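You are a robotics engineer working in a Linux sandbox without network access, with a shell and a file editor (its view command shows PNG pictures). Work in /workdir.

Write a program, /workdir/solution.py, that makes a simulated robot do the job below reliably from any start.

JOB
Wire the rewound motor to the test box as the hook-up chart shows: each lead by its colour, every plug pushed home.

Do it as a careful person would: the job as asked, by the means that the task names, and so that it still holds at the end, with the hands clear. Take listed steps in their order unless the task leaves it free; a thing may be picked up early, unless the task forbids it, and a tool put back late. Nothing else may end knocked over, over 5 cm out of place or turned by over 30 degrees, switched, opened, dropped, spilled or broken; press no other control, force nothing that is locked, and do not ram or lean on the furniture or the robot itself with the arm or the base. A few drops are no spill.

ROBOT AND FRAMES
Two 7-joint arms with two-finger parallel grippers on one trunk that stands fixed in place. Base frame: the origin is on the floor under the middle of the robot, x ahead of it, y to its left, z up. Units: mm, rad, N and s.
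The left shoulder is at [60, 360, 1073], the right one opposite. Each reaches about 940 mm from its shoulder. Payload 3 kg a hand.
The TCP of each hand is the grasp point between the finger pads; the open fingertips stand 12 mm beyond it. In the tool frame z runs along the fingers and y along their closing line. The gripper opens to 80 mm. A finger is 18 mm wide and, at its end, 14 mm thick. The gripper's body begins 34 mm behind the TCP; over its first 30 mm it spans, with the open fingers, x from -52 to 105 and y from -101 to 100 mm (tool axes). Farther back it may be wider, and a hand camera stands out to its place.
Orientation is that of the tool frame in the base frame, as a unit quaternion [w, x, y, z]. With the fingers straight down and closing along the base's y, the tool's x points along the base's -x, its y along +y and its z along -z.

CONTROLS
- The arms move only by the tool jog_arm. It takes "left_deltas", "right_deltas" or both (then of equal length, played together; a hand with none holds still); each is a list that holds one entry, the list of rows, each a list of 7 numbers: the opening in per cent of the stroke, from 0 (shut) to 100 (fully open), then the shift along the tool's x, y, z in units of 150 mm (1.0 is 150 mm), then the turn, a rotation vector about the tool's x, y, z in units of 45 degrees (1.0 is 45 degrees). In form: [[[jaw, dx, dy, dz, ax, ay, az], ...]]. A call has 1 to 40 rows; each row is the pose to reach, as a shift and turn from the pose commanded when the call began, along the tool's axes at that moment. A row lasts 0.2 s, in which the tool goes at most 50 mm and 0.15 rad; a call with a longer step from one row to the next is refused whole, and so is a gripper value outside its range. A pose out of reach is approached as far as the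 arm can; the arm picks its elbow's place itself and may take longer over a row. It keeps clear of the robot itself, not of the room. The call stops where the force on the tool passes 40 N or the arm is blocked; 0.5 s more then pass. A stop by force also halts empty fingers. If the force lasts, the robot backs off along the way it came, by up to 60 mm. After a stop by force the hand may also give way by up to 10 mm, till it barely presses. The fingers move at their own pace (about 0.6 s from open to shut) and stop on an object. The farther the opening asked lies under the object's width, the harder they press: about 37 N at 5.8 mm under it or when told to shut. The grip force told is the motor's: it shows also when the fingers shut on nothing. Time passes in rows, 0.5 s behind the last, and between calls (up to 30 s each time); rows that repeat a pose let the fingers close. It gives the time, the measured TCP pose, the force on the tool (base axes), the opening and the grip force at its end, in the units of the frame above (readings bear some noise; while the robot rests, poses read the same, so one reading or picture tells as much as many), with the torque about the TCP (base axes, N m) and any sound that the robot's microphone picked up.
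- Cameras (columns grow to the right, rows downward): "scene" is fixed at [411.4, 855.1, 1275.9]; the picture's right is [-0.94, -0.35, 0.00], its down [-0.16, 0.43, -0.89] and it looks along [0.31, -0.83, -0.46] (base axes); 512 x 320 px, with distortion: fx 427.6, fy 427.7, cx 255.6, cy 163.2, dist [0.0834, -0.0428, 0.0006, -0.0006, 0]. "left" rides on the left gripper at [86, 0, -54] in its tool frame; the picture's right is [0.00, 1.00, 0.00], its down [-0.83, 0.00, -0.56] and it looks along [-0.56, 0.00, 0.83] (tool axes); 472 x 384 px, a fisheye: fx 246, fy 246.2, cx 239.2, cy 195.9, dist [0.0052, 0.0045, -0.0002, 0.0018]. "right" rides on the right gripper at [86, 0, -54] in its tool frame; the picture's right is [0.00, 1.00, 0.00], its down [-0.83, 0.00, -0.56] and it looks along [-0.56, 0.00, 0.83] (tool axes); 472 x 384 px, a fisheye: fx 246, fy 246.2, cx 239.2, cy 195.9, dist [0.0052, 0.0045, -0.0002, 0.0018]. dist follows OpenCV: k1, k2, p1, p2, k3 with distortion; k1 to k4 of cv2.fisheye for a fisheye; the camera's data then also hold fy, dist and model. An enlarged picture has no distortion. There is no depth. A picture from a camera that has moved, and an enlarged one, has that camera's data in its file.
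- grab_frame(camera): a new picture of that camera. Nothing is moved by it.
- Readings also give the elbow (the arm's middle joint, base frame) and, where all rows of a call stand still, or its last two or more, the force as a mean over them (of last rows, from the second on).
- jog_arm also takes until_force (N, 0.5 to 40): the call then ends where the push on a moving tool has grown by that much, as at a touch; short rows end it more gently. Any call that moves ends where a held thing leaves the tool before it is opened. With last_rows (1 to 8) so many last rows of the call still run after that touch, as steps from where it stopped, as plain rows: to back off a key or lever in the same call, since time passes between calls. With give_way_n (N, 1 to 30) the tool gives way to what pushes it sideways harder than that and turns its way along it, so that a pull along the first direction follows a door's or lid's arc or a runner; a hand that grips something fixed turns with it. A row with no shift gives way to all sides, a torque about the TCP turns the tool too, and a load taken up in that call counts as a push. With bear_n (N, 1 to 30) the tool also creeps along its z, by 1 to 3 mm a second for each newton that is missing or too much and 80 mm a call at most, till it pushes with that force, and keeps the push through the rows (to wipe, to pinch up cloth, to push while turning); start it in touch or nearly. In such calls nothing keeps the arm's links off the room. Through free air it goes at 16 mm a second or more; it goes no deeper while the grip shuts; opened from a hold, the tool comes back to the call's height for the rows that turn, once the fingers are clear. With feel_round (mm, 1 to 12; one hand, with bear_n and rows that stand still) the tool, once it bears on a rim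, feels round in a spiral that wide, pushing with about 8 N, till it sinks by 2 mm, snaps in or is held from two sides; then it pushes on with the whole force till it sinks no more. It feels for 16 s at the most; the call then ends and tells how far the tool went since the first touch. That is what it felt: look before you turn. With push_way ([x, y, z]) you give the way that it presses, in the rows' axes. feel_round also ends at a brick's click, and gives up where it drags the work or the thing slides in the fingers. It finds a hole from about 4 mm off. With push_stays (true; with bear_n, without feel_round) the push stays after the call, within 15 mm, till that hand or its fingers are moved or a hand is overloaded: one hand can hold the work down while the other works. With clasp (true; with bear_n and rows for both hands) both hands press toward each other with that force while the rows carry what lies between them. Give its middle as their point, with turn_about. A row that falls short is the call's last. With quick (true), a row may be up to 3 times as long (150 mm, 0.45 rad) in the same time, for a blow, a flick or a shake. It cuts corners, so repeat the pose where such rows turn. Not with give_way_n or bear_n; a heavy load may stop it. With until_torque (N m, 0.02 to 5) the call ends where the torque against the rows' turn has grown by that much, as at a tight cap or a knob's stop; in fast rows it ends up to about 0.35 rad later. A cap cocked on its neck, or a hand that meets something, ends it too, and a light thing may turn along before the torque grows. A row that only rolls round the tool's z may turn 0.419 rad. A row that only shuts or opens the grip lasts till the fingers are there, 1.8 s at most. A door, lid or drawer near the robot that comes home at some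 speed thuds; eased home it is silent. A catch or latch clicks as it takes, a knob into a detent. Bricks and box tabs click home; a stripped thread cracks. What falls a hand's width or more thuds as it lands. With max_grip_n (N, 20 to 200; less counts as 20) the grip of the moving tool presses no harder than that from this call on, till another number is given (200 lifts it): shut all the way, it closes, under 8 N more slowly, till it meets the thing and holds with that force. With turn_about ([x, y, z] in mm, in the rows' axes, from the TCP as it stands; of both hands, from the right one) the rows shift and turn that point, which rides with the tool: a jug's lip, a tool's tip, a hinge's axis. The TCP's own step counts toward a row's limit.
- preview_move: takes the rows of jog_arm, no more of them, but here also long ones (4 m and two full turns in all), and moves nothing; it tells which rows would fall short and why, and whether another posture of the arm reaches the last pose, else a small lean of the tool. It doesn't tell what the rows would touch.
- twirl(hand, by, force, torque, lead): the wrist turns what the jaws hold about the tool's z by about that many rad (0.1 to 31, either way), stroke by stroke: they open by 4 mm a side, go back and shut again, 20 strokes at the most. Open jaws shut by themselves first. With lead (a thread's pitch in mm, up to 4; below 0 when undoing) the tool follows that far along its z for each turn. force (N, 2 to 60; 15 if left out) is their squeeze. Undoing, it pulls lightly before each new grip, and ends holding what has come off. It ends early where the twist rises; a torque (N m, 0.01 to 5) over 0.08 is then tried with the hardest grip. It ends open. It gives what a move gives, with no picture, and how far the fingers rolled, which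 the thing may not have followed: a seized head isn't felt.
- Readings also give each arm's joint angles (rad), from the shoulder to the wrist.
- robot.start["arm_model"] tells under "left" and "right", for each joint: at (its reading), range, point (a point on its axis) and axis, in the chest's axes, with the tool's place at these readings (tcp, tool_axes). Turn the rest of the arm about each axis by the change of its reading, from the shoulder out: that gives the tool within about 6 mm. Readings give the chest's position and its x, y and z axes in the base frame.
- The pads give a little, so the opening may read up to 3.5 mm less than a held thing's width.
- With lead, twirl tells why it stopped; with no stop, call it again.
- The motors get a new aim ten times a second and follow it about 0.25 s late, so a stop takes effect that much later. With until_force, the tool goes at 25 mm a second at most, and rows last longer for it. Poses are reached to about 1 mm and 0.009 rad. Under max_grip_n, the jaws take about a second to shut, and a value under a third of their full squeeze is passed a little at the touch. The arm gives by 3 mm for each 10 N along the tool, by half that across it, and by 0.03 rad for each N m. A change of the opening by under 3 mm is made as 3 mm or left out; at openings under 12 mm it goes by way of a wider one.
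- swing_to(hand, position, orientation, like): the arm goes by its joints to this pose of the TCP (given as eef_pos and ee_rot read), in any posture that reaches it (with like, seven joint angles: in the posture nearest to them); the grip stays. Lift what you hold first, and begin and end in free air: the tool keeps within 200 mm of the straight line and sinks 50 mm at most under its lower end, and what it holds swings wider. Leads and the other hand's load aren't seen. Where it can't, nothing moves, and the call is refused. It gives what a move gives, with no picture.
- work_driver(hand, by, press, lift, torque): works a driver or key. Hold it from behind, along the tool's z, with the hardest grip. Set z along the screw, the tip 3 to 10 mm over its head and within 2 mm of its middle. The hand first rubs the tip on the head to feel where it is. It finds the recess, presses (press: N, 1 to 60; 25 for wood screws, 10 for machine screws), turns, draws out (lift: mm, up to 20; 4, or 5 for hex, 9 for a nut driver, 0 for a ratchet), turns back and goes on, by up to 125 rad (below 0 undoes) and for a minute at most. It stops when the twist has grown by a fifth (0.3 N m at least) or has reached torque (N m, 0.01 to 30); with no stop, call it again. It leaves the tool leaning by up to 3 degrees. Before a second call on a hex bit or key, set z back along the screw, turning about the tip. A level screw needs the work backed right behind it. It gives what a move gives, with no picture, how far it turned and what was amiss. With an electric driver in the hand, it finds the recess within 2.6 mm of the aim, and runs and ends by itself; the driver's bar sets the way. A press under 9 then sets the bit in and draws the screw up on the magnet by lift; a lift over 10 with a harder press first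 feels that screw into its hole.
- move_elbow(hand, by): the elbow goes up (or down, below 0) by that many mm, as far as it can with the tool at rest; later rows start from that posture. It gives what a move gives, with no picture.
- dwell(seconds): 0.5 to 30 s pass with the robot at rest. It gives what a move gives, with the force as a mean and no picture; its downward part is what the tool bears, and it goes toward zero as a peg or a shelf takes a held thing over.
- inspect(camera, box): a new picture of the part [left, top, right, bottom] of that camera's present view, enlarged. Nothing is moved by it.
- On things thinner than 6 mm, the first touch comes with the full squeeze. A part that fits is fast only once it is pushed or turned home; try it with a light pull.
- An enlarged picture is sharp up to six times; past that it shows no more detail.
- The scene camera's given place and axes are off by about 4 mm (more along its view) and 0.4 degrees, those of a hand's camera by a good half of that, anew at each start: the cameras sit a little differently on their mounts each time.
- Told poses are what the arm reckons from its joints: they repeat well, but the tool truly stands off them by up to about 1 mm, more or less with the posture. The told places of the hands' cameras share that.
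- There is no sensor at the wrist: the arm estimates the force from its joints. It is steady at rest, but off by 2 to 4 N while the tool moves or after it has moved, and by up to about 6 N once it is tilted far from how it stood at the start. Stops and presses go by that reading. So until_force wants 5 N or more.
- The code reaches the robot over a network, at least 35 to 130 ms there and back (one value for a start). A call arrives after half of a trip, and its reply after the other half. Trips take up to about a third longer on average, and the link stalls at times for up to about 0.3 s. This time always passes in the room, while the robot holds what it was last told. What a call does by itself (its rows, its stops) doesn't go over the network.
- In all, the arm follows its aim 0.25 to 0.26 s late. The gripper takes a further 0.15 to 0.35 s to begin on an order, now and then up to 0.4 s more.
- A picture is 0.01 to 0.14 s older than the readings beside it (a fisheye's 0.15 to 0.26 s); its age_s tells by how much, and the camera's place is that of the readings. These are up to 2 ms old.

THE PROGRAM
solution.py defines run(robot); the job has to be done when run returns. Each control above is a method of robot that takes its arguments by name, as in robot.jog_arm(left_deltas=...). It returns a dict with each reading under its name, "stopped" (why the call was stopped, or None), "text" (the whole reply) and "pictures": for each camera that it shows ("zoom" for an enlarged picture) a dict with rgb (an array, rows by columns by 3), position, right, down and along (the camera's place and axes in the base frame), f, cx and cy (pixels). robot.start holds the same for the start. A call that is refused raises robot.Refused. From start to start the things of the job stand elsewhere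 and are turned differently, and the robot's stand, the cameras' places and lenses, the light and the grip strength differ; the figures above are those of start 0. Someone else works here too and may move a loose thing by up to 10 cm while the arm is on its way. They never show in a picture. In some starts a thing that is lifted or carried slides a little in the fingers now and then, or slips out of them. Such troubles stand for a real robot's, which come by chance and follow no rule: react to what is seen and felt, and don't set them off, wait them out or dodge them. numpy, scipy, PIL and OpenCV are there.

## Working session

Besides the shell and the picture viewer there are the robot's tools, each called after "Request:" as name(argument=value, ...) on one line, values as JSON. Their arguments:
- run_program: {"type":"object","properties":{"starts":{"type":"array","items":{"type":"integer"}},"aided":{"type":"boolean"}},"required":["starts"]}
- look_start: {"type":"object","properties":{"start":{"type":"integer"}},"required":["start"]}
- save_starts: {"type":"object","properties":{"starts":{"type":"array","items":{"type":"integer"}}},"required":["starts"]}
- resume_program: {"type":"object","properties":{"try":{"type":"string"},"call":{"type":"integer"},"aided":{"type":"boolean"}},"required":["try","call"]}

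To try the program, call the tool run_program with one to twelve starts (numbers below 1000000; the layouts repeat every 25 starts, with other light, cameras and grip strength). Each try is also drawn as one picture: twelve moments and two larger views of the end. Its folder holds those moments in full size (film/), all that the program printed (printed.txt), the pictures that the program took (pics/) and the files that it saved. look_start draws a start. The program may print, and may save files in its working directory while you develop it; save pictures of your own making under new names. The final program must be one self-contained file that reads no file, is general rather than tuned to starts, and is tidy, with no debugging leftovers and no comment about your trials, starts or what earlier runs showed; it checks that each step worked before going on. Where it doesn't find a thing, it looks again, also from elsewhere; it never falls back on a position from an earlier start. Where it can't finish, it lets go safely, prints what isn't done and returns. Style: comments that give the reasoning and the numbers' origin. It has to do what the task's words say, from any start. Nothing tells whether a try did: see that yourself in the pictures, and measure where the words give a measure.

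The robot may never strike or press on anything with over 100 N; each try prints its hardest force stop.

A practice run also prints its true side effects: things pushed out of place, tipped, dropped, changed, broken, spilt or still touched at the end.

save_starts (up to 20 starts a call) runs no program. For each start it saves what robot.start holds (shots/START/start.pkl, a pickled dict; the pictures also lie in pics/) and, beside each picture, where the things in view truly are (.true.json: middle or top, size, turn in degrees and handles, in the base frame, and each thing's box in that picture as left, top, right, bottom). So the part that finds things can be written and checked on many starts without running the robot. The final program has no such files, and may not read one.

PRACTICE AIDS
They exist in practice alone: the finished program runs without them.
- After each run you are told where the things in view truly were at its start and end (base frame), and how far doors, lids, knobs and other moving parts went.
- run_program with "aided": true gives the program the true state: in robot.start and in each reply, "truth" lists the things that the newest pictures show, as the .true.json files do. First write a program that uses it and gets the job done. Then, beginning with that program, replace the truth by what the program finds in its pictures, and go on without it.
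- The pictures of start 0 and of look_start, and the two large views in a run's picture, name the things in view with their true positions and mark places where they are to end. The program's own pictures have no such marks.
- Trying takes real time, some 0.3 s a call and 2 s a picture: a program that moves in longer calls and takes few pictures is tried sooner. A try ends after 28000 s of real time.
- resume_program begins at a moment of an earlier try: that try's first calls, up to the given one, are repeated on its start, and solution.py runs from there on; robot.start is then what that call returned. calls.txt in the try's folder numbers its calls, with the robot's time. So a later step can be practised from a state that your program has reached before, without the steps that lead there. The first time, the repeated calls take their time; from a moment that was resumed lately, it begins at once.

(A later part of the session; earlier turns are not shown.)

```bash
cd /workdir/dev && cat src/c_bench.py src/d_plugs.py src/e_fine.py src/f_grips.py
```

```text
# ---------------------------------------------------------------- the bench

PITCH, ROW_GAP = 40.0, 115.0        # between sockets, and between the two rows of six
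SOCKET_RADIUS = 7.0                 # the dark collar round each hole
BOX_HEIGHT = 40.0
TEST, MOTOR = 0, 1                  # the near row and the far row
# Sockets in the bench's own axes, [row, column]; columns count from the robot's left.
SOCKETS = np.array([[[ROW_GAP * row, PITCH * (2.5 - column), 0] for column in range(6)] for row in (TEST, MOTOR)])


def brightness(rgb):
    """Log brightness: its differences do not depend on the exposure."""
    return np.log(rgb.astype(np.float32).mean(-1) + 8)


def find_sockets(view, z):
    """Finds the grid of twelve dark discs near height z. Gives its origin, its yaw and how well it fits."""
    plane = grid(450, 950, -400, 300, z, 1.0)       # all of the bench where both arms could work
    image = view.sample(brightness(view.rgb), plane)
    r = norm(np.mgrid[-12:13, -12:13].T)
    disc = np.clip(r - SOCKET_RADIUS + 0.5, 0, 1).astype(np.float32)
    match = np.pad(cv2.matchTemplate(image, disc, cv2.TM_CCOEFF_NORMED), 12)
    slack = cv2.dilate(match, np.ones((3, 3)))
    best = (-1,)
    for yaw in range(-12, 13, 2):
        for scale in np.arange(0.86, 1.15, 0.02):       # the grid looks larger if it is higher than z
            offsets = np.rint(scale * SOCKETS.reshape(-1, 3) @ turn(Z, yaw).T)[:, :2].astype(int)
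            total = sum(np.roll(slack, -o, (0, 1)) for o in offsets) / 12
            if total.max() > best[0]:
                best = total.max(), offsets + np.unravel_index(total.argmax(), total.shape)
    seen, fits = [], []
    for i, j in np.clip(best[1], 4, np.array(match.shape) - 5):
        patch = match[i - 4:i + 5, j - 4:j + 5]
        peak = np.maximum(patch - 0.8 * patch.max(), 1e-6)
        seen.append(plane[i, j] + [*(np.array(ndimage.center_of_mass(peak)) - 4), 0])
        fits.append(patch.max())
    # As complex numbers, seen = origin + factor * model; the factor holds both yaw and scale.
    model, seen = (np.reshape(a, (-1, 3)) @ (1, 1j, 0) for a in (SOCKETS, seen))
    factor, origin = np.linalg.lstsq(np.column_stack([model, np.ones(12)]), seen, rcond=None)[0]
    log("grid", best[0], min(fits), abs(factor), np.abs(origin + factor * model - seen).max())  #DBG
    origin = view.eye + (np.array([origin.real, origin.imag, z]) - view.eye) / abs(factor)
    return origin, np.degrees(np.angle(factor)), min(fits)


def emptiness(view, socket):
    """Near 1 if a socket's collar is seen whole, 0.5 at most if a plug hides its far side."""
    away = np.degrees(np.arctan2(*(socket - view.eye)[1::-1]))
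    arcs = heading(away + np.add.outer([0, 180], np.linspace(-40, 40, 9)))
    centres = socket + grid(-7, 7.1, -7, 7.1, 0, 1.0).reshape(-1, 1, 1, 3)
    light = brightness(view.rgb.max(-1, keepdims=True))         # so that no coloured plug passes for dark
    outer, inner = (view.sample(light, centres + (SOCKET_RADIUS + way) * arcs) for way in (1.7, -1.7))
    # The collar is less than half as bright as the box's top, which makes a step of 0.8.
    return np.clip((outer - inner) / 0.8, -1, 1).mean(2).min(1).max()


def box_distance(points, low, high):
    d = np.maximum(np.subtract(low, points), np.subtract(points, high))
    return norm(np.maximum(d, 0)) + np.minimum(d.max(-1), 0)


class Bench:
    """Where the fixed things are, and which sockets hold a plug."""

    # Corners in the bench's axes (origin: the middle of the test row, on the box's top).
    BOXES = [((ROW_GAP * row - 38, -128, -40), (ROW_GAP * row + 30, 128, 0)) for row in (TEST, MOTOR)]
    TABS = [((ROW_GAP * row - 21, -152, -40), (ROW_GAP * row + 13, 152, -33)) for row in (TEST, MOTOR)]
    # The motor is bolted down behind its terminal box, its thin wires run in between.
    MOTOR_PARTS = [((210, -260, -40), (310, -140, -20)), ((208, -240, -40), (312, -155, 80)),
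                   ((250, -300, -40), (270, -155, 35)), ((140, -170, -40), (270, -10, 0))]

    def __init__(self, origin, yaw):
        self.origin, self.R = origin, turn(Z, yaw)
        self.table = origin[2] - BOX_HEIGHT
        self.plugged, self.leads = np.zeros((2, 6), bool), {}
        self.map = grid(*(origin[0] + np.array([-260, 460])), *(origin[1] + np.array([-700, 700])), self.table, 4.0)
        self.chart = np.full(self.map.shape[:2], 999, np.float32)       # distance to the chart's foot
        self.solids = [origin + block(*zip(low, high)) @ self.R.T for low, high in self.BOXES + self.MOTOR_PARTS[:3]]

    def socket(self, row, column):
        return self.origin + self.R @ SOCKETS[row, column]

    def local(self, points):
        return (points - self.origin) @ self.R

    def cell(self, image, points):
        """Values of an image laid out like self.map, under points."""
        ij = np.clip((points[..., :2] - self.map[0, 0, :2]) / 4.0, 0, np.array(image.shape) - 1)
        return sample(image, ij[..., ::-1])

    def floor(self, points):
        """Height of the table or the box under points."""
        flat = level(self.local(points)) - 10 * Z
        on_box = np.min([box_distance(flat, *box) for box in self.BOXES], 0) < 0
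        return self.table + BOX_HEIGHT * on_box

    def to_seated(self, points, skip=None):
        """Distance from points to the nearest plug that sits in a socket; it stands 40 mm high."""
        b, d = self.local(points), 999.0
        for row, column in np.argwhere(self.plugged):
            if (row, column) != skip:
                off = b - SOCKETS[row, column]
                d = np.minimum(d, np.hypot(norm(off[..., :2]), np.maximum(off[..., 2] - 40, 0)) - 6)
        return d

    def clearance(self, points, skip=None):
        """Distance from points to the nearest fixed thing above the table, or to a seated plug."""
        d = np.min([box_distance(self.local(points), *box) for box in self.BOXES + self.TABS + self.MOTOR_PARTS], 0)
        # The chart leans back by more than one in five.
        chart = self.cell(self.chart, points - 0.2 * (points[..., 2:] - self.table) * X)
        return np.minimum(np.minimum(d, chart), self.to_seated(points, skip))

    def note_leads(self, views):
        """Brings the map of where each lead lies up to date, as far as the pictures reach."""
        points = self.map + 4 * Z
        shown = np.min([view.sample(np.ones(view.rgb.shape[:2], np.float32), points) for view in views], 0) > 0.99
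        for colour in (*HUES, "black", "white"):
            there = np.min([view.sample(cv2.dilate(view.likeness(colour), np.ones((3, 3))), points) for view in views], 0) > 0.6
            self.leads[colour] = np.where(shown, there, self.leads.get(colour, False))

    def free_room(self, points, colour):
        """Distance from points on the table to the leads of other colours."""
        taken = np.any([there for other, there in self.leads.items() if other != colour], 0)
        return self.cell(4 * ndimage.distance_transform_edt(~taken).astype(np.float32), points)

    def find_chart(self, views):
        """Marks the large white thing behind the boxes, and all that lies behind it, as taken."""
        taken = np.zeros(self.chart.shape, np.uint8)
        for view in views:
            white = (self.local(self.map)[..., 0] > ROW_GAP + 30) & (view.sample(view.likeness("white"), self.map) > 0.5)
            # Closing fills the print in, opening takes the white lead out.
            white = ndimage.binary_opening(ndimage.binary_closing(white, np.ones((3, 3))), np.ones((6, 6)))
            labels, count = ndimage.label(white)
            for label in range(1, count + 1):
                if (labels == label).sum() > 300:       # cells of 4 mm: more than 70 mm square
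                    taken[labels == label] = 1
        if taken.any():
            cv2.fillConvexPoly(taken, cv2.convexHull(cv2.findNonZero(taken)), 1)
            self.chart = 4 * ndimage.distance_transform_edt(np.maximum.accumulate(taken, 0) == 0).astype(np.float32) - 6


# ---------------------------------------------------------------- finding loose plugs

# A plug, measured from the tip of its pin: pin to 16 mm (4 thick), body to 46 mm (12 thick),
# tail to 56 mm (7 to 5.5 thick). A 4 mm cable, 300 mm long, follows.
PIN, BODY_END, TAIL_END = 16.0, 46.0, 56.0
BODY_MIDDLE, BODY_RADIUS = 31.0, 6.0


def probes(*groups):
    """Rows of (along, across, weight); the weight of a group is shared among its points."""
    return np.array([(s, w, weight / len(along) / len(across))
                     for weight, along, across in groups for s in along for w in across])


# The lead's colour is looked for where the weight is positive, and must be absent elsewhere.
PLUG_PROBES = probes((0.7, (18, 22, 26, 31, 36, 40, 44), (-4.3, 0, 4.3)), (0.15, (48, 51, 54), (-1.5, 1.5)),
                     (0.15, (59, 63, 67), (0,)), (-0.5, (18, 24, 31, 38, 44), (-8, 8)), (-0.2, (49, 53), (-5.3, 5.3)),
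                     (-0.25, (7, 10, 13), (-4.3, 4.3)), (-0.15, (-4, -8, -12), (0,)))
CABLE_PROBES = probes((1.0, np.linspace(19, 43, 7), (-0.7, 0.7)), (-1.0, (19, 25, 31, 37, 43), (-6, 6)))


class Plug:
    """A loose plug; or, with the cable's probes, a stretch of cable to be taken like one."""

    def __init__(self, colour, middle, axis, score=1.0, probes=PLUG_PROBES):
        self.colour, self.middle, self.axis = colour, middle, axis      # axis: toward the tip
        self.score, self.probes = score, probes

    def at(self, s):
        """The point of the axis s mm behind the tip."""
        return self.middle + self.axis * (BODY_MIDDLE - s)

    def __repr__(self):  #DBG
        return f"<{self.colour} {self.middle.round(1)} yaw {np.degrees(np.arctan2(self.axis[1], self.axis[0])):.0f} dip {np.degrees(np.arcsin(-self.axis[2])):.0f} s {self.score:.2f}>"  #DBG


def plug_score(view, colour, middles, axes, probes=PLUG_PROBES):
    """How well plugs at these poses fit a picture; 1 at best."""
    across = np.cross(axes, unit(middles - view.eye))
    s, w, weight = probes.T
    # Seen aslant, the round body's outline reaches beyond its ends.
    slant = np.sqrt(np.maximum(1 / np.maximum(norm(across), 0.4) ** 2 - 1, 0))
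    beyond = np.sqrt(np.maximum(BODY_RADIUS ** 2 - w ** 2, 0)) * (np.abs(w) > 4) * np.clip((s - BODY_MIDDLE) / 15, -1, 1)
    along = BODY_MIDDLE - s - slant[:, None] * beyond
    points = middles[:, None] + axes[:, None] * along[..., None] + unit(across)[:, None] * w[:, None]
    return view.sample(view.softened(colour, norm(middles[0] - view.eye)), points) @ weight


def climb(score, start, spread, rounds=14, count=120):
    """Seeks the highest score near `start`, by random tries whose scatter shrinks round the best."""
    rng = np.random.default_rng(0)
    best, spread = np.array(start, float), np.array(spread, float)
    cover = np.diag(spread ** 2)
    for _ in range(rounds):
        tries = rng.multivariate_normal(best, cover, count, method="cholesky")
        tries[0] = best
        top = tries[np.argsort(-score(tries))[:count // 8]]
        cover = 0.4 * cover + 0.6 * (top - best).T @ (top - best) / len(top)
        best = top[:len(top) // 2].mean(0)
    return best, float(score(best[None])[0])


def pointing(yaw, dip):
    return heading(yaw) * np.cos(np.radians(dip))[..., None] - Z * np.sin(np.radians(dip))[..., None]


def fit_plug(bench, views, colour, middle, axis, spread=3.0):
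    """The pose of a loose plug near a guess, from pictures taken at different places."""
    def score(t):
        middles, axes = t[:, :3], pointing(t[:, 3], t[:, 4])
        fit = np.mean([plug_score(view, colour, middles, axes) for view in views], 0)
        # It can't sink into what it lies on, and it most likely lies flat on it. The weights
        # are small beside a score near 1, so they decide only what the pictures leave open.
        lift = middles[:, 2] - bench.floor(middles) - BODY_RADIUS
        sunk = np.maximum(np.maximum(15 * axes[:, 2], -BODY_MIDDLE * axes[:, 2] - 4) - lift - 3, 0)
        dip = np.abs(t[:, 4])
        return fit - 0.02 * sunk - 0.04 * np.tanh(np.abs(lift) / 8) - 0.05 * np.tanh(dip / 10) - 0.001 * dip

    guess = (*middle, np.degrees(np.arctan2(axis[1], axis[0])), np.degrees(np.arcsin(-axis[2])))
    t, best = climb(score, guess, (spread, spread, spread, 6, 6))
    rest = bench.floor(t[:3]) + BODY_RADIUS
    if abs(t[2] - rest) < 8 and abs(t[4]) < 18:         # within the pictures' doubt of lying flat
        way = t[:3] - np.mean([view.eye for view in views], 0)
        t = np.array([*(t[:3] + way * (rest - t[2]) / way[2]), t[3], 0])
    return Plug(colour, t[:3], pointing(t[3], t[4]), best)


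def find_plugs(bench, views, colour):
    """All loose plugs of a colour that both pictures show, the clearest first."""
    up, yaw, dip, shift = (a.ravel() for a in np.meshgrid(
        np.arange(0, 70, 8.0), np.arange(0, 360, 12.0), (0.0, 25.0, 50.0), (-6.0, 0.0, 6.0)))
    axes, guesses = pointing(yaw, dip), []
    for view in views:
        # Plug bodies are the spots where the colour fills a disc too wide for a cable.
        x, y = bench.origin[0], view.eye[1]
        plane = grid(x - 220, x + 400, y - 380, y + 380, bench.table + BODY_RADIUS, 2.0)
        seen = view.sample(view.likeness(colour), plane)
        spot = cv2.GaussianBlur(seen, (0, 0), 2) - cv2.GaussianBlur(seen, (0, 0), 7)
        peaks = np.argwhere((spot == cv2.dilate(spot, np.ones((7, 7)))) & (spot > 0.25))
        for i, j in sorted(peaks.tolist(), key=lambda ij: -spot[ij[0], ij[1]])[:30]:
            # The spot gives a ray; the height on it and the plug's direction are tried out.
            way = view.eye - plane[i, j]
            middles = plane[i, j] + way * (up / way[2])[:, None] + axes * shift[:, None]
            fit = np.mean([plug_score(v, colour, middles, axes) for v in views], 0) - 0.001 * dip
            fit -= (bench.to_seated(middles) < 14) | (bench.clearance(middles) < -3)
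            for k in {fit.argmax(), (fit - dip - up).argmax()}:         # the best of all, and the best on the table
                guesses.append((fit[k], middles[k], axes[k]))
    tried, plugs = [], []
    for fit, middle, axis in sorted(guesses, key=lambda g: -g[0]):
        if fit > 0.3 and len(tried) < 8 and all(norm(middle - p.middle) + 20 * norm(axis - p.axis) > 11 for p in tried):
            tried.append(fit_plug(bench, views, colour, middle, axis))
    for plug in sorted(tried, key=lambda p: -p.score):
        # The seated plugs and the motor's own wires have these colours too. A loop of cable fills half the probes at best.
        loose = bench.to_seated(plug.middle) > 10 and bench.clearance(plug.middle) > -3
        if plug.score > 0.66 and loose and all(norm(plug.middle - p.middle) > 13 for p in plugs):
            plugs.append(plug)
    return plugs


def find_cable(bench, views, colour):
    """Straight stretches of a colour's cable that lie flat on the table or on a box, the clearest first."""
    x, y = bench.origin[0], views[0].eye[1]
    points = grid(x - 150, x + 330, y - 330, y + 330, 0, 2.0).reshape(-1, 3)
    points[:, 2] = bench.floor(points) + 2
    seen = np.min([view.sample(view.likeness(colour), points) for view in views], 0) > 0.5
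    points = points[seen & (bench.clearance(points) > 1)]
    stretches = []
    if len(points):
        middles, axes = np.repeat(points, 18, 0), np.tile(heading(np.arange(0, 180, 10.0)), (len(points), 1))
        fit = np.min([plug_score(view, colour, middles, axes, CABLE_PROBES) for view in views], 0)
        for k in np.argsort(-fit)[:np.sum(fit > 0.4)]:
            if len(stretches) < 12 and all(norm(middles[k] - other.middle) > 30 for other in stretches):
                stretches.append(Plug(colour, middles[k], axes[k], fit[k], CABLE_PROBES))
    return stretches


def refit_plug(view, plug):
    """The plug's sideways place and its heading anew, from one close picture.

    Its place lengthwise is kept: that way the picture looks aslant, which doubles the error of the camera's mount.
    """
    yaw, dip = np.degrees(np.arctan2(plug.axis[1], plug.axis[0])), np.degrees(np.arcsin(-plug.axis[2]))

    def score(t):
        fit = plug_score(view, plug.colour, plug.middle + level(t), pointing(yaw + t[:, 2], np.full(len(t), dip)), plug.probes)
        return fit - 0.003 * norm(level(t))     # a cable fits as well anywhere along it

    tries = np.stack(np.meshgrid(np.arange(-15, 16, 3.0), np.arange(-15, 16, 3.0), np.arange(-20, 21, 10.0)), -1).reshape(-1, 3)
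    t, best = climb(score, tries[score(tries).argmax()], (2, 2, 5))
    across = heading(yaw + t[2] + 90)
    return Plug(plug.colour, plug.middle + across * (level(t) @ across), pointing(yaw + t[2], dip), best, plug.probes)


# ---------------------------------------------------------------- measuring close up

def slopes(view, blur):
    """How sharply the colour changes along the picture's rows and along its columns."""
    c = cv2.GaussianBlur(np.sqrt(view.rgb.astype(np.float32)), (0, 0), blur)
    # The root keeps one glaring edge from outvoting many faint ones.
    return [np.sqrt(blur * norm(cv2.Sobel(c, -1, dx, 1 - dx)) + 0.3) for dx in (1, 0)]


def outline(eye_along, eye_off):
    """Points (along, across, toward the eye) on a plug's sides and on its ends, as seen from an eye."""
    sides = [(s, side * r, r * r / eye_off) for side in (-1, 1) for s, r in
             [(s, 1.9) for s in np.arange(3, 15.0)] + [(s, 5.95) for s in np.arange(18, 45, 2.0)]
             + [(s, np.interp(s, (BODY_END, TAIL_END), (3.5, 2.75))) for s in np.arange(47, 56, 2.0)]]
    ends = []
    # Each end is chamfered: of its two rims, the one that looks farthest out makes the outline.
    for way, rims, across in ((-1, ((0, 0.9), (1.2, 1.6), (2.2, 1.9)), np.linspace(-0.7, 0.7, 5)),
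                              (-1, ((PIN, 5.0), (PIN + 1, 6.0)), np.outer((-1, 1), np.linspace(2.7, 4.7, 6)).ravel()),
                              (1, ((BODY_END, 5.0), (BODY_END - 1, 6.0)), np.outer((-1, 1), np.linspace(3.9, 4.8, 5)).ravel()),
                              (1, ((TAIL_END, 2.75),), (-2.5, -2.3, 2.3, 2.5))):
        for w in across:
            choices = [(s, w, m * np.sqrt(r * r - w * w)) for s, r in rims for m in (-1, 1)]
            ends.append(max(choices, key=lambda c: way * (c[0] - eye_along) / (eye_off - c[2])))
    return np.array(sides), np.array(ends)


def measure_held(views, tip, axis, doubt):
    """Fits the outline of the plug in the fingers. Tip and axis are in the tool frame, as guess and as result.

    The plug stands still in the pictures while its background changes, so their median keeps only its edges.
    `doubt` is for the shift along the plug, across the view and toward the eye (mm), and for two tilts (degrees).
    """
    view = views[-1]
    eye = (view.eye - view.p) @ view.R
    toward = unit((eye - tip) - axis * ((eye - tip) @ axis))
    across = np.cross(axis, toward)
    parts = outline((tip - eye) @ axis, (eye - tip) @ toward)
    spread = np.array([*doubt, 0.015])      # the last is for the width, which varies as the faceted body is rolled

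    def pose(t):        # it tilts about the middle of the pads' hold, 36 mm behind its tip
        middle = tip - 36 * axis + t[:, :1] * axis + t[:, 1:2] * across + t[:, 2:3] * toward
        return middle, unit(axis + np.radians(t[:, 3:4]) * toward + np.radians(t[:, 4:5]) * across)

    def edges(t, images):
        middle, a = pose(t)
        w = unit(np.cross(a, toward))
        total = 0
        for part, image in zip(parts, images):
            radial = part[:, 1:2] * w[:, None] + part[:, 2:3] * np.cross(w, a)[:, None]
            points = middle[:, None] + (36 - part[:, :1]) * a[:, None] + radial * (1 + t[:, None, 5:])
            total = total + view.sample(image, view.p + points @ view.R.T).mean(1)
        return total - np.log1p((t / spread) ** 2) @ (0.05, 0.05, 0.05, 0.2, 0.05, 0.1)

    pixel = norm(eye - tip) / view.focal[0]
    coarse, fine = (np.median([slopes(v, blur) for v in views], 0) for blur in (0.45 / pixel, 1.5))
    shifts = np.stack(np.meshgrid(*(np.linspace(-2.5, 2.5, n) for n in (21, 11, 7, 7)), 0, 0), -1).reshape(-1, 6) * spread
    starts = []
    for t in shifts[np.argsort(-edges(shifts, coarse))[:300]]:
        if len(starts) < 6 and all(norm((t - other) / spread) > 1.5 for other in starts):
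            starts.append(t)
    found = [climb(lambda t: edges(t, coarse), t, spread * 0.4, 8)[0] for t in starts]
    t, fit = max((climb(lambda t: edges(t, fine), t, spread * 0.2, 24) for t in found), key=lambda f: f[1])
    middle, a = pose(t[None])
    log("   held", t, "q", fit - float(fine[0].mean() + fine[1].mean()), "tip", middle[0] + 36 * a[0])  #DBG
    return middle[0] + 36 * a[0], a[0]


def measure_socket(view, guess):
    """The middle of the dark collar near `guess`, and how clear its edge is: over 0.5 if nothing hides it."""
    rim = heading(np.arange(0, 360, 6.0))

    def contrast(centres, image, gap):
        at = view.project(centres[:, None] + SOCKET_RADIUS * rim)
        along = np.roll(at, 1, 1) - np.roll(at, -1, 1)
        out = unit(along[..., ::-1] * (1, -1))
        out *= np.sign(np.sum(out * (at - at.mean(1, keepdims=True)), -1, keepdims=True))
        return np.tanh((sample(image, at + gap * out) - sample(image, at - gap * out)) / 40).mean(1)

    coarse, fine = (cv2.GaussianBlur(view.rgb.astype(np.float32).mean(-1), (0, 0), blur) for blur in (4.0, 1.5))
    steps = np.arange(-11, 11.1, 1.0)
    centres = guess + np.stack(np.meshgrid(steps, steps, steps[3:-3]), -1).reshape(-1, 3)
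    centre = climb(lambda c: contrast(c, coarse, 4.0), centres[contrast(centres, coarse, 6.0).argmax()], (1, 1, 1), 10)[0]
    return climb(lambda c: contrast(c, fine, 1.0), centre, (0.3, 0.3, 0.3), 20)


# ---------------------------------------------------------------- ways to hold a plug

DOWN = frame(-Z, -X)


class Grip:
    """A way to hold a plug: `angle` from the fingers' direction to the plug's, toward the camera."""

    def __init__(self, angle, reach, roll=np.inf, skew=0, play=14):
        self.angle, self.axis = angle, turn(Y, angle) @ Z
        self.reach = reach      # from the pin's tip to the TCP
        self.roll = roll        # the arm's last joint stays under this
        self.skew = skew        # a plug that lies askew between the fingers turns straight as they shut
        # The body is 12 mm thick and a finger 18 mm wide; `play` is the room left beside them.
        self.opening = (12 + 18 * abs(np.sin(np.radians(skew)))) / np.cos(np.radians(skew)) + play
        self.cost = abs(skew) / 25 + (14 - play) / 10

    def variants(self, most):
        return [Grip(self.angle, self.reach, self.roll, skew, play) for skew in range(-most, most + 1, 15) for play in (14, 9)]

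    def pose(self, plug, floor):
        """Where the hand takes the plug: as deep between the pads as the floor under the fingertips allows."""
        axes = frame(turn(Z, self.skew) @ plug.axis, Z)
        R, up = axes @ frame(self.axis, -Z).T, axes[:, 0]
        p = plug.at(self.reach) + 3 * up
        sunk = floor + 1.0 - hand_points(p, R, self.opening)[:2 * len(FINGER), 2].min()
        return p + up * max(sunk, 0) / up[2], R

    def __repr__(self):  #DBG
        return f"<grip {self.angle} skew {self.skew} open {self.opening:.0f}>"  #DBG


# A plug that lies on the table can't be taken in line with the fingers; at 44 degrees the counterweight clears
# the table by 9 mm. Over the motor's box the hand then leans by as much, toward the robot and away from the chart.
LEANING = Grip(44, 41.0)
STEEP_ANGLE = 33        # the lean at which the camera clears the test box when the plug is home
# For the test box the hand lies level. From the upper end of the last joint's range,
# the way there would wind the cable round the hand.
SQUARE = Grip(-90, 38.5, roll=0.3)
# For a plug that is only to be laid elsewhere, and for a cable.
ANY_GRIPS = [grip for angle in (90, 65, 115, 45, 135) for sign in (-1, 1) for grip in Grip(sign * angle, 33.0).variants(45)]
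CABLE_GRIPS = [Grip(angle, BODY_MIDDLE, skew=skew, play=9) for angle in (90, 65, 45) for skew in range(-30, 31, 15)]


def upright(axis, lean):
    """The tool frame in which a plug along `axis` (tool frame) points down, the hand leaning toward `lean`."""
    return frame(-Z, -lean) @ frame(axis, Z).T


def hand_points(p, R, opening):
    return p + np.vstack(hand_parts(opening)) @ R.T


def fits(bench, p, R, opening, margin, skip=None):
    """Whether the hand has room there; only its fingers may come down to the table."""
    points, n = hand_points(p, R, opening), 2 * len(FINGER)
    room = bench.clearance(points, skip)
    return room[n:].min() > margin and room[:n].min() > 0 and points[n:, 2].min() > bench.table + 4


def on_body(hand):
    """Whether the fingers are shut on a plug's body: 12 mm, less what the pads give."""
    return 9.5 < hand.width < 12.4
```

```bash
cd /workdir/dev && cat src/g_insert.py src/z_run.py
```

```text
# ---------------------------------------------------------------- from the fingers into a socket

# Where to try (along the view, across it). A pin finds its hole from 0.8 mm off, and the
# pictures leave more doubt along the view.
POKES = [(0, 0), (-1.15, 0), (1.15, 0), (-0.6, 1), (0.6, -1), (-0.6, -1), (0.6, 1), (-2.3, 0), (2.3, 0)]
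GIVE = 0.62         # mm that the outstretched arm and the pads yield for each newton
# Pushes, as force and sway. Push fits take up to about 25 N, and the pads begin to slide at 28.
PUSHES = [(14, 0), (18, 0), (20, 1), (22, 2), (24, 3), (26, 4), (26, 5), (27, 3), (27, 4)]
SHOULDER_PUSHES = [(16, 2), (20, 4), (24, 4), (27, 3), (30, 3)]
PULLS = [(-12, 0), (-17, 1), (-21, 2), (-25, 3), (-28, 4)]


class Plugging:
    """A hand that holds a plug, and the socket that the plug belongs in."""

    def __init__(self, hand, row, col, lean, tip, axis):
        self.hand, self.bench = hand, hand.bench
        self.row, self.col, self.socket = row, col, hand.bench.socket(row, col)
        self.lean, self.side = lean, np.cross(Z, lean)
        self.tip, self.axis = tip, axis         # of the plug, in the tool frame
        self.hole, self.rest_force = self.socket, hand.force
        self.last_pose = None

    def pin(self):
        return self.hand.p + self.hand.R @ self.tip

    def depth(self):
        return self.hole[2] - self.pin()[2]

    def attitude(self):
        """The tool frame for the way in. Two degrees off upright, the leaning grip's camera clears the test box."""
        return turn(self.side, -2 * (self.row == MOTOR)) @ upright(self.axis, self.lean)

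    def rel(self, p):  #DBG
        return np.array([p @ self.lean, p @ self.side, p[2]])  #DBG

    def free_height(self, start, end, R):
        """The lowest height, from that of `end` up, at which the pin can go level from `start` to `end`."""
        way = end + np.linspace(0, 1, 12)[:, None] * level(start - end)
        for rise in (0, 8, 16, 30, 45, 60):
            if all(fits(self.bench, at - R @ self.tip, R, 12, 3) and self.bench.clearance(at) > 6 for at in way + rise * Z):
                break
        return end[2] + rise

    def glide(self, target, R, hold=0):
        """Takes the pin's tip level to a place, over whatever stands between."""
        hand = self.hand
        start = hand.aim + hand.aim_R @ self.tip
        z = self.free_height(start, target, R)
        for at in (level(start) + max(z, start[2]) * Z, level(target) + z * Z, target):
            p = at - R @ self.tip
            if norm(p - hand.aim) > 0.1 and not hand.line(p, R, hold=hold * (norm(at - target) < 0.1)):
                raise Trouble("the hand was stopped on its way to the socket")

    def glimpse(self):
        if not on_body(self.hand):
            raise Trouble("the plug has slipped in the fingers")
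        return self.hand.look(box_round(np.array([self.tip + 8 * self.axis, self.tip - 60 * self.axis]), 12))

    def see_plug(self, tilt):
        """Measures how the plug sits in the fingers, against three backgrounds; it may have turned by about `tilt`."""
        start, R = self.pin(), self.attitude()
        views = [self.glimpse()]
        for back, way in ((7, 1), (14, -1)):
            self.glide(start + back * self.lean + 5 * way * self.side, turn(Z, 5 * way) @ R)
            views.append(self.glimpse())
        # The camera sits about 2.5 mm off on its mount, and lengthwise the pick adds as much.
        self.tip, self.axis = measure_held(views, self.tip, self.axis, (3.5, 1.2, 2.5, tilt, 1.0))

    def see_hole(self, R):
        """The socket as the camera that sees the plug sees it, so that the camera's own errors cancel; and its eye."""
        # Under a square grip the plug itself hides the hole from lower down.
        over = self.socket + (14 if self.row == MOTOR else 28) * Z
        looks = []
        for aside, up in ((0, 0), (14, 6), (-14, 6), (0, 24)):      # a cable may hang in the way
            self.glide(over + aside * self.side + up * Z, R, hold=2)
            view = self.hand.zoom(self.socket, 39)
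            looks.append((*measure_socket(view, self.socket), view.eye))
            log("   socket", self.rel(looks[-1][0] - self.socket), "clear", looks[-1][1])  #DBG
            if looks[-1][1] > 0.5:
                break
        hole, clear, eye = max(looks, key=lambda look: look[1])
        if clear < 0.36:
            raise Trouble("something covers the socket")
        return hole, eye

    def locate_hole(self, side):
        """Finds the hole by sight, and the box's top by a touch on the given side of it."""
        hand, R = self.hand, self.attitude()
        hole, eye = self.see_hole(R)
        self.rest_force = hand.force
        # The picture gives the direction to the hole well, but not its distance. The pin, set
        # on the collar beside the hole, gives the height at which that direction meets the box.
        beside = level(hole + 4.5 * side * self.side) - R @ self.tip
        hand.line(beside + (hole[2] + 8) * Z)
        if hand.line(beside + (hole[2] - 20) * Z, step=1, until_force=6):
            raise Trouble("the pin did not meet the box")
        before = self.pin()  #DBG
        # The touch may have pushed the plug back between the pads.
        self.tip, self.axis = measure_held([self.glimpse()], self.tip, self.axis, (2.0, 0.4, 0.5, 0.6, 0.5))
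        ray, rise = hole - eye, self.pin()[2] - hole[2]
        shift = level(ray) * rise / ray[2]
        # The collar's size in the picture tells its distance to 3 mm as well. The leaning
        # grip's flat view triples any error of the touch, so there the two are blended.
        self.hole = hole + rise * Z + unit(shift) * min(norm(shift), 3) * (0.7 if self.row == MOTOR else 1)
        has_room = fits(self.bench, hand.p - 4 * Z, hand.R, 12, 0)
        self.sized = hole  #DBG
        log("   hole touch", self.rel(self.hole - hole), "tip moved", self.rel(self.pin() - before), "tilt", self.rel(R @ self.axis), "reach", hand.p[2] - self.socket[2])  #DBG
        hand.line(level(hand.aim) + (hand.p[2] + 4) * Z, R)
        if not has_room:
            raise Trouble("the plug has shifted so far in the fingers that the hand would meet a box")

    def find_hole(self):
        """Pokes till the pin sinks in. A miss yields the last 5.5 mm of the stroke, which is a push of 9 N."""
        hand, R = self.hand, self.attitude()
        top = 0
        for deep, side in POKES:
            spot = self.hole + deep * self.lean + side * self.side - R @ self.tip
            stroke = [level(hand.aim) + (spot[2] + 4) * Z] + [spot + h * Z for h in (4, 3, 2, 1, 0, -1, -2.5, -4, -5.5)]
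            hand.rows([(p, R) for p in stroke], pressing=True)
            if hand.stopped:
                raise Trouble("the hand met something beside the socket")
            # Each miss may shift the plug a little in the pads, so a hit is told from the miss before.
            if self.depth() > top + 2.0:
                log("   poke", deep, side, self.rel(self.pin() - self.hole), self.rel(hand.force - self.rest_force))  #DBG
                return True
            top = np.clip(self.depth(), 0, top + 0.4)
            log("    miss", self.rel(self.pin() - self.hole), self.rel(hand.force - self.rest_force))  #DBG
        return False

    def sink(self):
        """Slides the pin in as far as it goes freely, 10 mm, and turns the hand up round the plug to make room.

        In the leaning grip the camera would meet the test box; in the square one the palm, if the plug has slid back.
        """
        hand = self.hand
        if self.row == MOTOR:
            angle = max(np.degrees(np.arccos(-hand.aim_R[2, 2])) - STEEP_ANGLE, 0)
        else:
            angle = 12 * (hand.p[2] + self.depth() - PIN - self.socket[2] < 21)
        log("   steepen", angle)  #DBG
        pivot = (self.tip - 36 * self.axis) * (1, 0, 1)       # the middle of the pads' hold
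        pads = hand.p + hand.R @ pivot
        stem = self.pin() - pads
        steps = zip([turn(self.side, -part * angle) for part in (0.05, 0.1, 0.2, 0.45, 0.7, 1)], (1.5, 3, 4.5, 4.5, 4.5, 4.5))
        hand.rows([(pads + T @ (hand.aim - pads) - down * Z, T @ hand.aim_R) for T, down in steps], pressing=True)
        # The hole has kept the plug upright.
        self.tip, self.axis = pivot + stem @ hand.R, unit(-Z @ hand.R * (1, 0, 1))

    def press(self, stages, sound="snap"):
        """Pushes with each (force, sway) in turn; below 0 the force pulls.

        Gives how far the plug went in the two pushes up to the sound, or None if it was not heard.
        The snap comes 3 mm before the end, so the pushes go on while the plug does.
        """
        hand, since = self.hand, len(self.hand.heard)
        # Pushed up, the arm yields outward too, by a fifth as much; the push leans against that.
        way = 0.2 * unit(level(hand.kin.shoulder - hand.p)) - Z
        depths, leap = [self.depth()] * 2, None
        for force, sway in stages:
            move = GIVE * (force - (hand.force - self.rest_force)[2]) * way
            places = [hand.aim + move * s for s in np.linspace(0.2, 1, 5)]
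            # A pin that stands a little aslant jams. Swayed to and fro it passes through upright, and goes on.
            places += [places[-1] + sway * (np.sin(a) * self.lean + 0.3 * np.sin(2 * a) * self.side)
                       for a in np.linspace(0, 2 * np.pi, 17)[1:] if sway]
            hand.rows([(p, hand.aim_R) for p in places], pressing=True)
            log("   press", force, sway, self.rel(self.pin() - self.hole), self.rel(hand.force - self.rest_force), hand.width)  #DBG
            depths.append(self.depth())
            if leap is None and sound in hand.heard[since:]:
                leap = depths[-1] - depths[-3]
            # A pin that is not 6 mm in after a hard, swayed push stands beside the hole; more would tip the plug over.
            least = 6 if force > 21 else -4
            if (leap is not None and depths[-1] < depths[-2] + 0.5) or hand.stopped or not least < depths[-1] < PIN + 5:
                break
        return leap

    def pull(self):
        """Pulls the plug out of its catch; tells if it came."""
        hand, heard = self.hand, self.hand.heard
        popped = self.press(PULLS, "pop") is not None
        hand.heard = heard          # that pop was meant
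        return on_body(hand) and (popped or self.depth() < 2)

    def sweep(self):
        """Pushes a cable off the socket: the pin spirals outward, just over the box, as far as the next plugs allow."""
        R = self.attitude()
        middle = self.hole + 2 * Z - R @ self.tip
        self.hand.line(middle, R, step=4)
        self.hand.rows([(middle + min(a / 30, 11) * heading(a), R) for a in range(0, 720, 30)])
        self.hand.line(middle + 14 * Z)

    def let_go(self):
        """Takes the push off first, so that the arm does not spring on as the fingers open."""
        self.hand.line(self.hand.p, step=5, hold=1, pressing=True)
        self.hand.grip(20)

    def back_off(self):
        self.let_go()
        self.hand.line(self.hand.aim - 45 * self.hand.aim_R[:, 2], step=5, until_force=12)

    def press_on_shoulder(self):
        """For a fit that is tighter than the pads hold: they take the tail and bear on the body's rear face."""
        hand = self.hand
        self.let_go()
        R = hand.aim_R
        # The pads' lowest edge is set just over that face.
        low = np.array([9.0, 0, FINGERTIP]) if self.row == MOTOR else np.array([-9.0, 0, self.tip[2]])
        stem = level(hand.p + hand.R @ (self.tip * (1, 0, 1))) + self.hole[2] * Z
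        hand.line(stem + (BODY_END + 1) * Z - R @ low, hold=1)
        hand.grip(7)
        if not hand.line(hand.aim - (PIN + 4) * Z, step=1, until_force=6):
            hand.grip(0)
            self.tip = low + (-BODY_END * Z) @ R
            if self.press(SHOULDER_PUSHES) is not None:
                return
        self.back_off()
        raise Trouble("the plug did not snap home")

    def lift_out(self):
        hand = self.hand
        hand.line(level(hand.p) + (hand.p[2] + self.depth() + 16) * Z, step=2.5, pressing=True)

    def push_home(self):
        """Seeks the hole and pushes till the plug snaps. Tells if a cable may be trapped under its rim."""
        hand = self.hand
        # A tilt toward the camera hardly shows, so a large one is believed only once the hole has been missed.
        # Under a square grip, the cable's pull always tilts the plug a little.
        for side, tilt in ((1, 1.5 if self.row == MOTOR else 2.8), (-1, 6), (1, 6)):
            self.see_plug(tilt)
            self.locate_hole(side)
            if self.find_hole():
                self.sink()
                leap = self.press(PUSHES)
                log("   DATA", hand.side, self.row, "sized", self.rel(self.pin() - self.sized), "touch", self.rel(self.pin() - self.hole), "leap", leap)  #DBG
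                self.last_pose = hand.p + (self.depth() - PIN) * Z, hand.aim_R, self.tip, self.axis
                if leap is not None:
                    return leap < 3     # a free plug leaps its last 4 mm; on a cable it creeps through the snap
                if self.depth() > PIN and not hand.stopped:     # the hand went the whole way, so the pads have slid
                    self.press_on_shoulder()
                    return False
            self.lift_out()
        raise Trouble("the plug did not go into its socket")

    def run(self, fussy):
        """From near the socket into it. If `fussy`, a plug on a cable is pulled out again; tells if it was left in."""
        if self.push_home() and fussy and self.pull():
            self.lift_out()
            self.sweep()
            return False
        self.bench.plugged[self.row, self.col] = True
        self.back_off()
        return True

    def undo(self):
        """Takes the seated plug as it was last held, and pulls it out."""
        hand = self.hand
        p, R, self.tip, self.axis = self.last_pose
        hand.jaw = 20
        hand.travel(p - 45 * R[:, 2], R, LOOP_HEIGHT)
        hand.line(p + 2 * R[:, 2], step=4, until_force=10)
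        self.rest_force = hand.force
        hand.grip(0)
        self.tip = (self.hole - PIN * Z - hand.p) @ hand.R
        if not (on_body(hand) and self.pull()):
            self.back_off()
            raise Trouble("the plug would not come out again")
        self.bench.plugged[self.row, self.col] = False


def run(robot):
    job = Job(robot)
    for _ in range(3):      # each round takes up what the one before has left undone
        try:
            if not job.last_seen:
                job.survey()
            job.wire()
            if job.check():
                break
        except Exception as trouble:        # whatever it is, the hands are to end empty and clear
            print(f"The work was held up: {trouble}.")
            import traceback; traceback.print_exc()  #DBG
            if job.bench is not None:
                job.clear_hands()
    if job.bench is None:
        print("Not done: no lead is plugged in, since the boxes were not found.")
        return
    job.clear_hands()
    job.report()
    log('DONE', job.bench.plugged.sum(), job.bench.plugged.astype(int).tolist(), job.left.time, job.right.time)  #DBG
```

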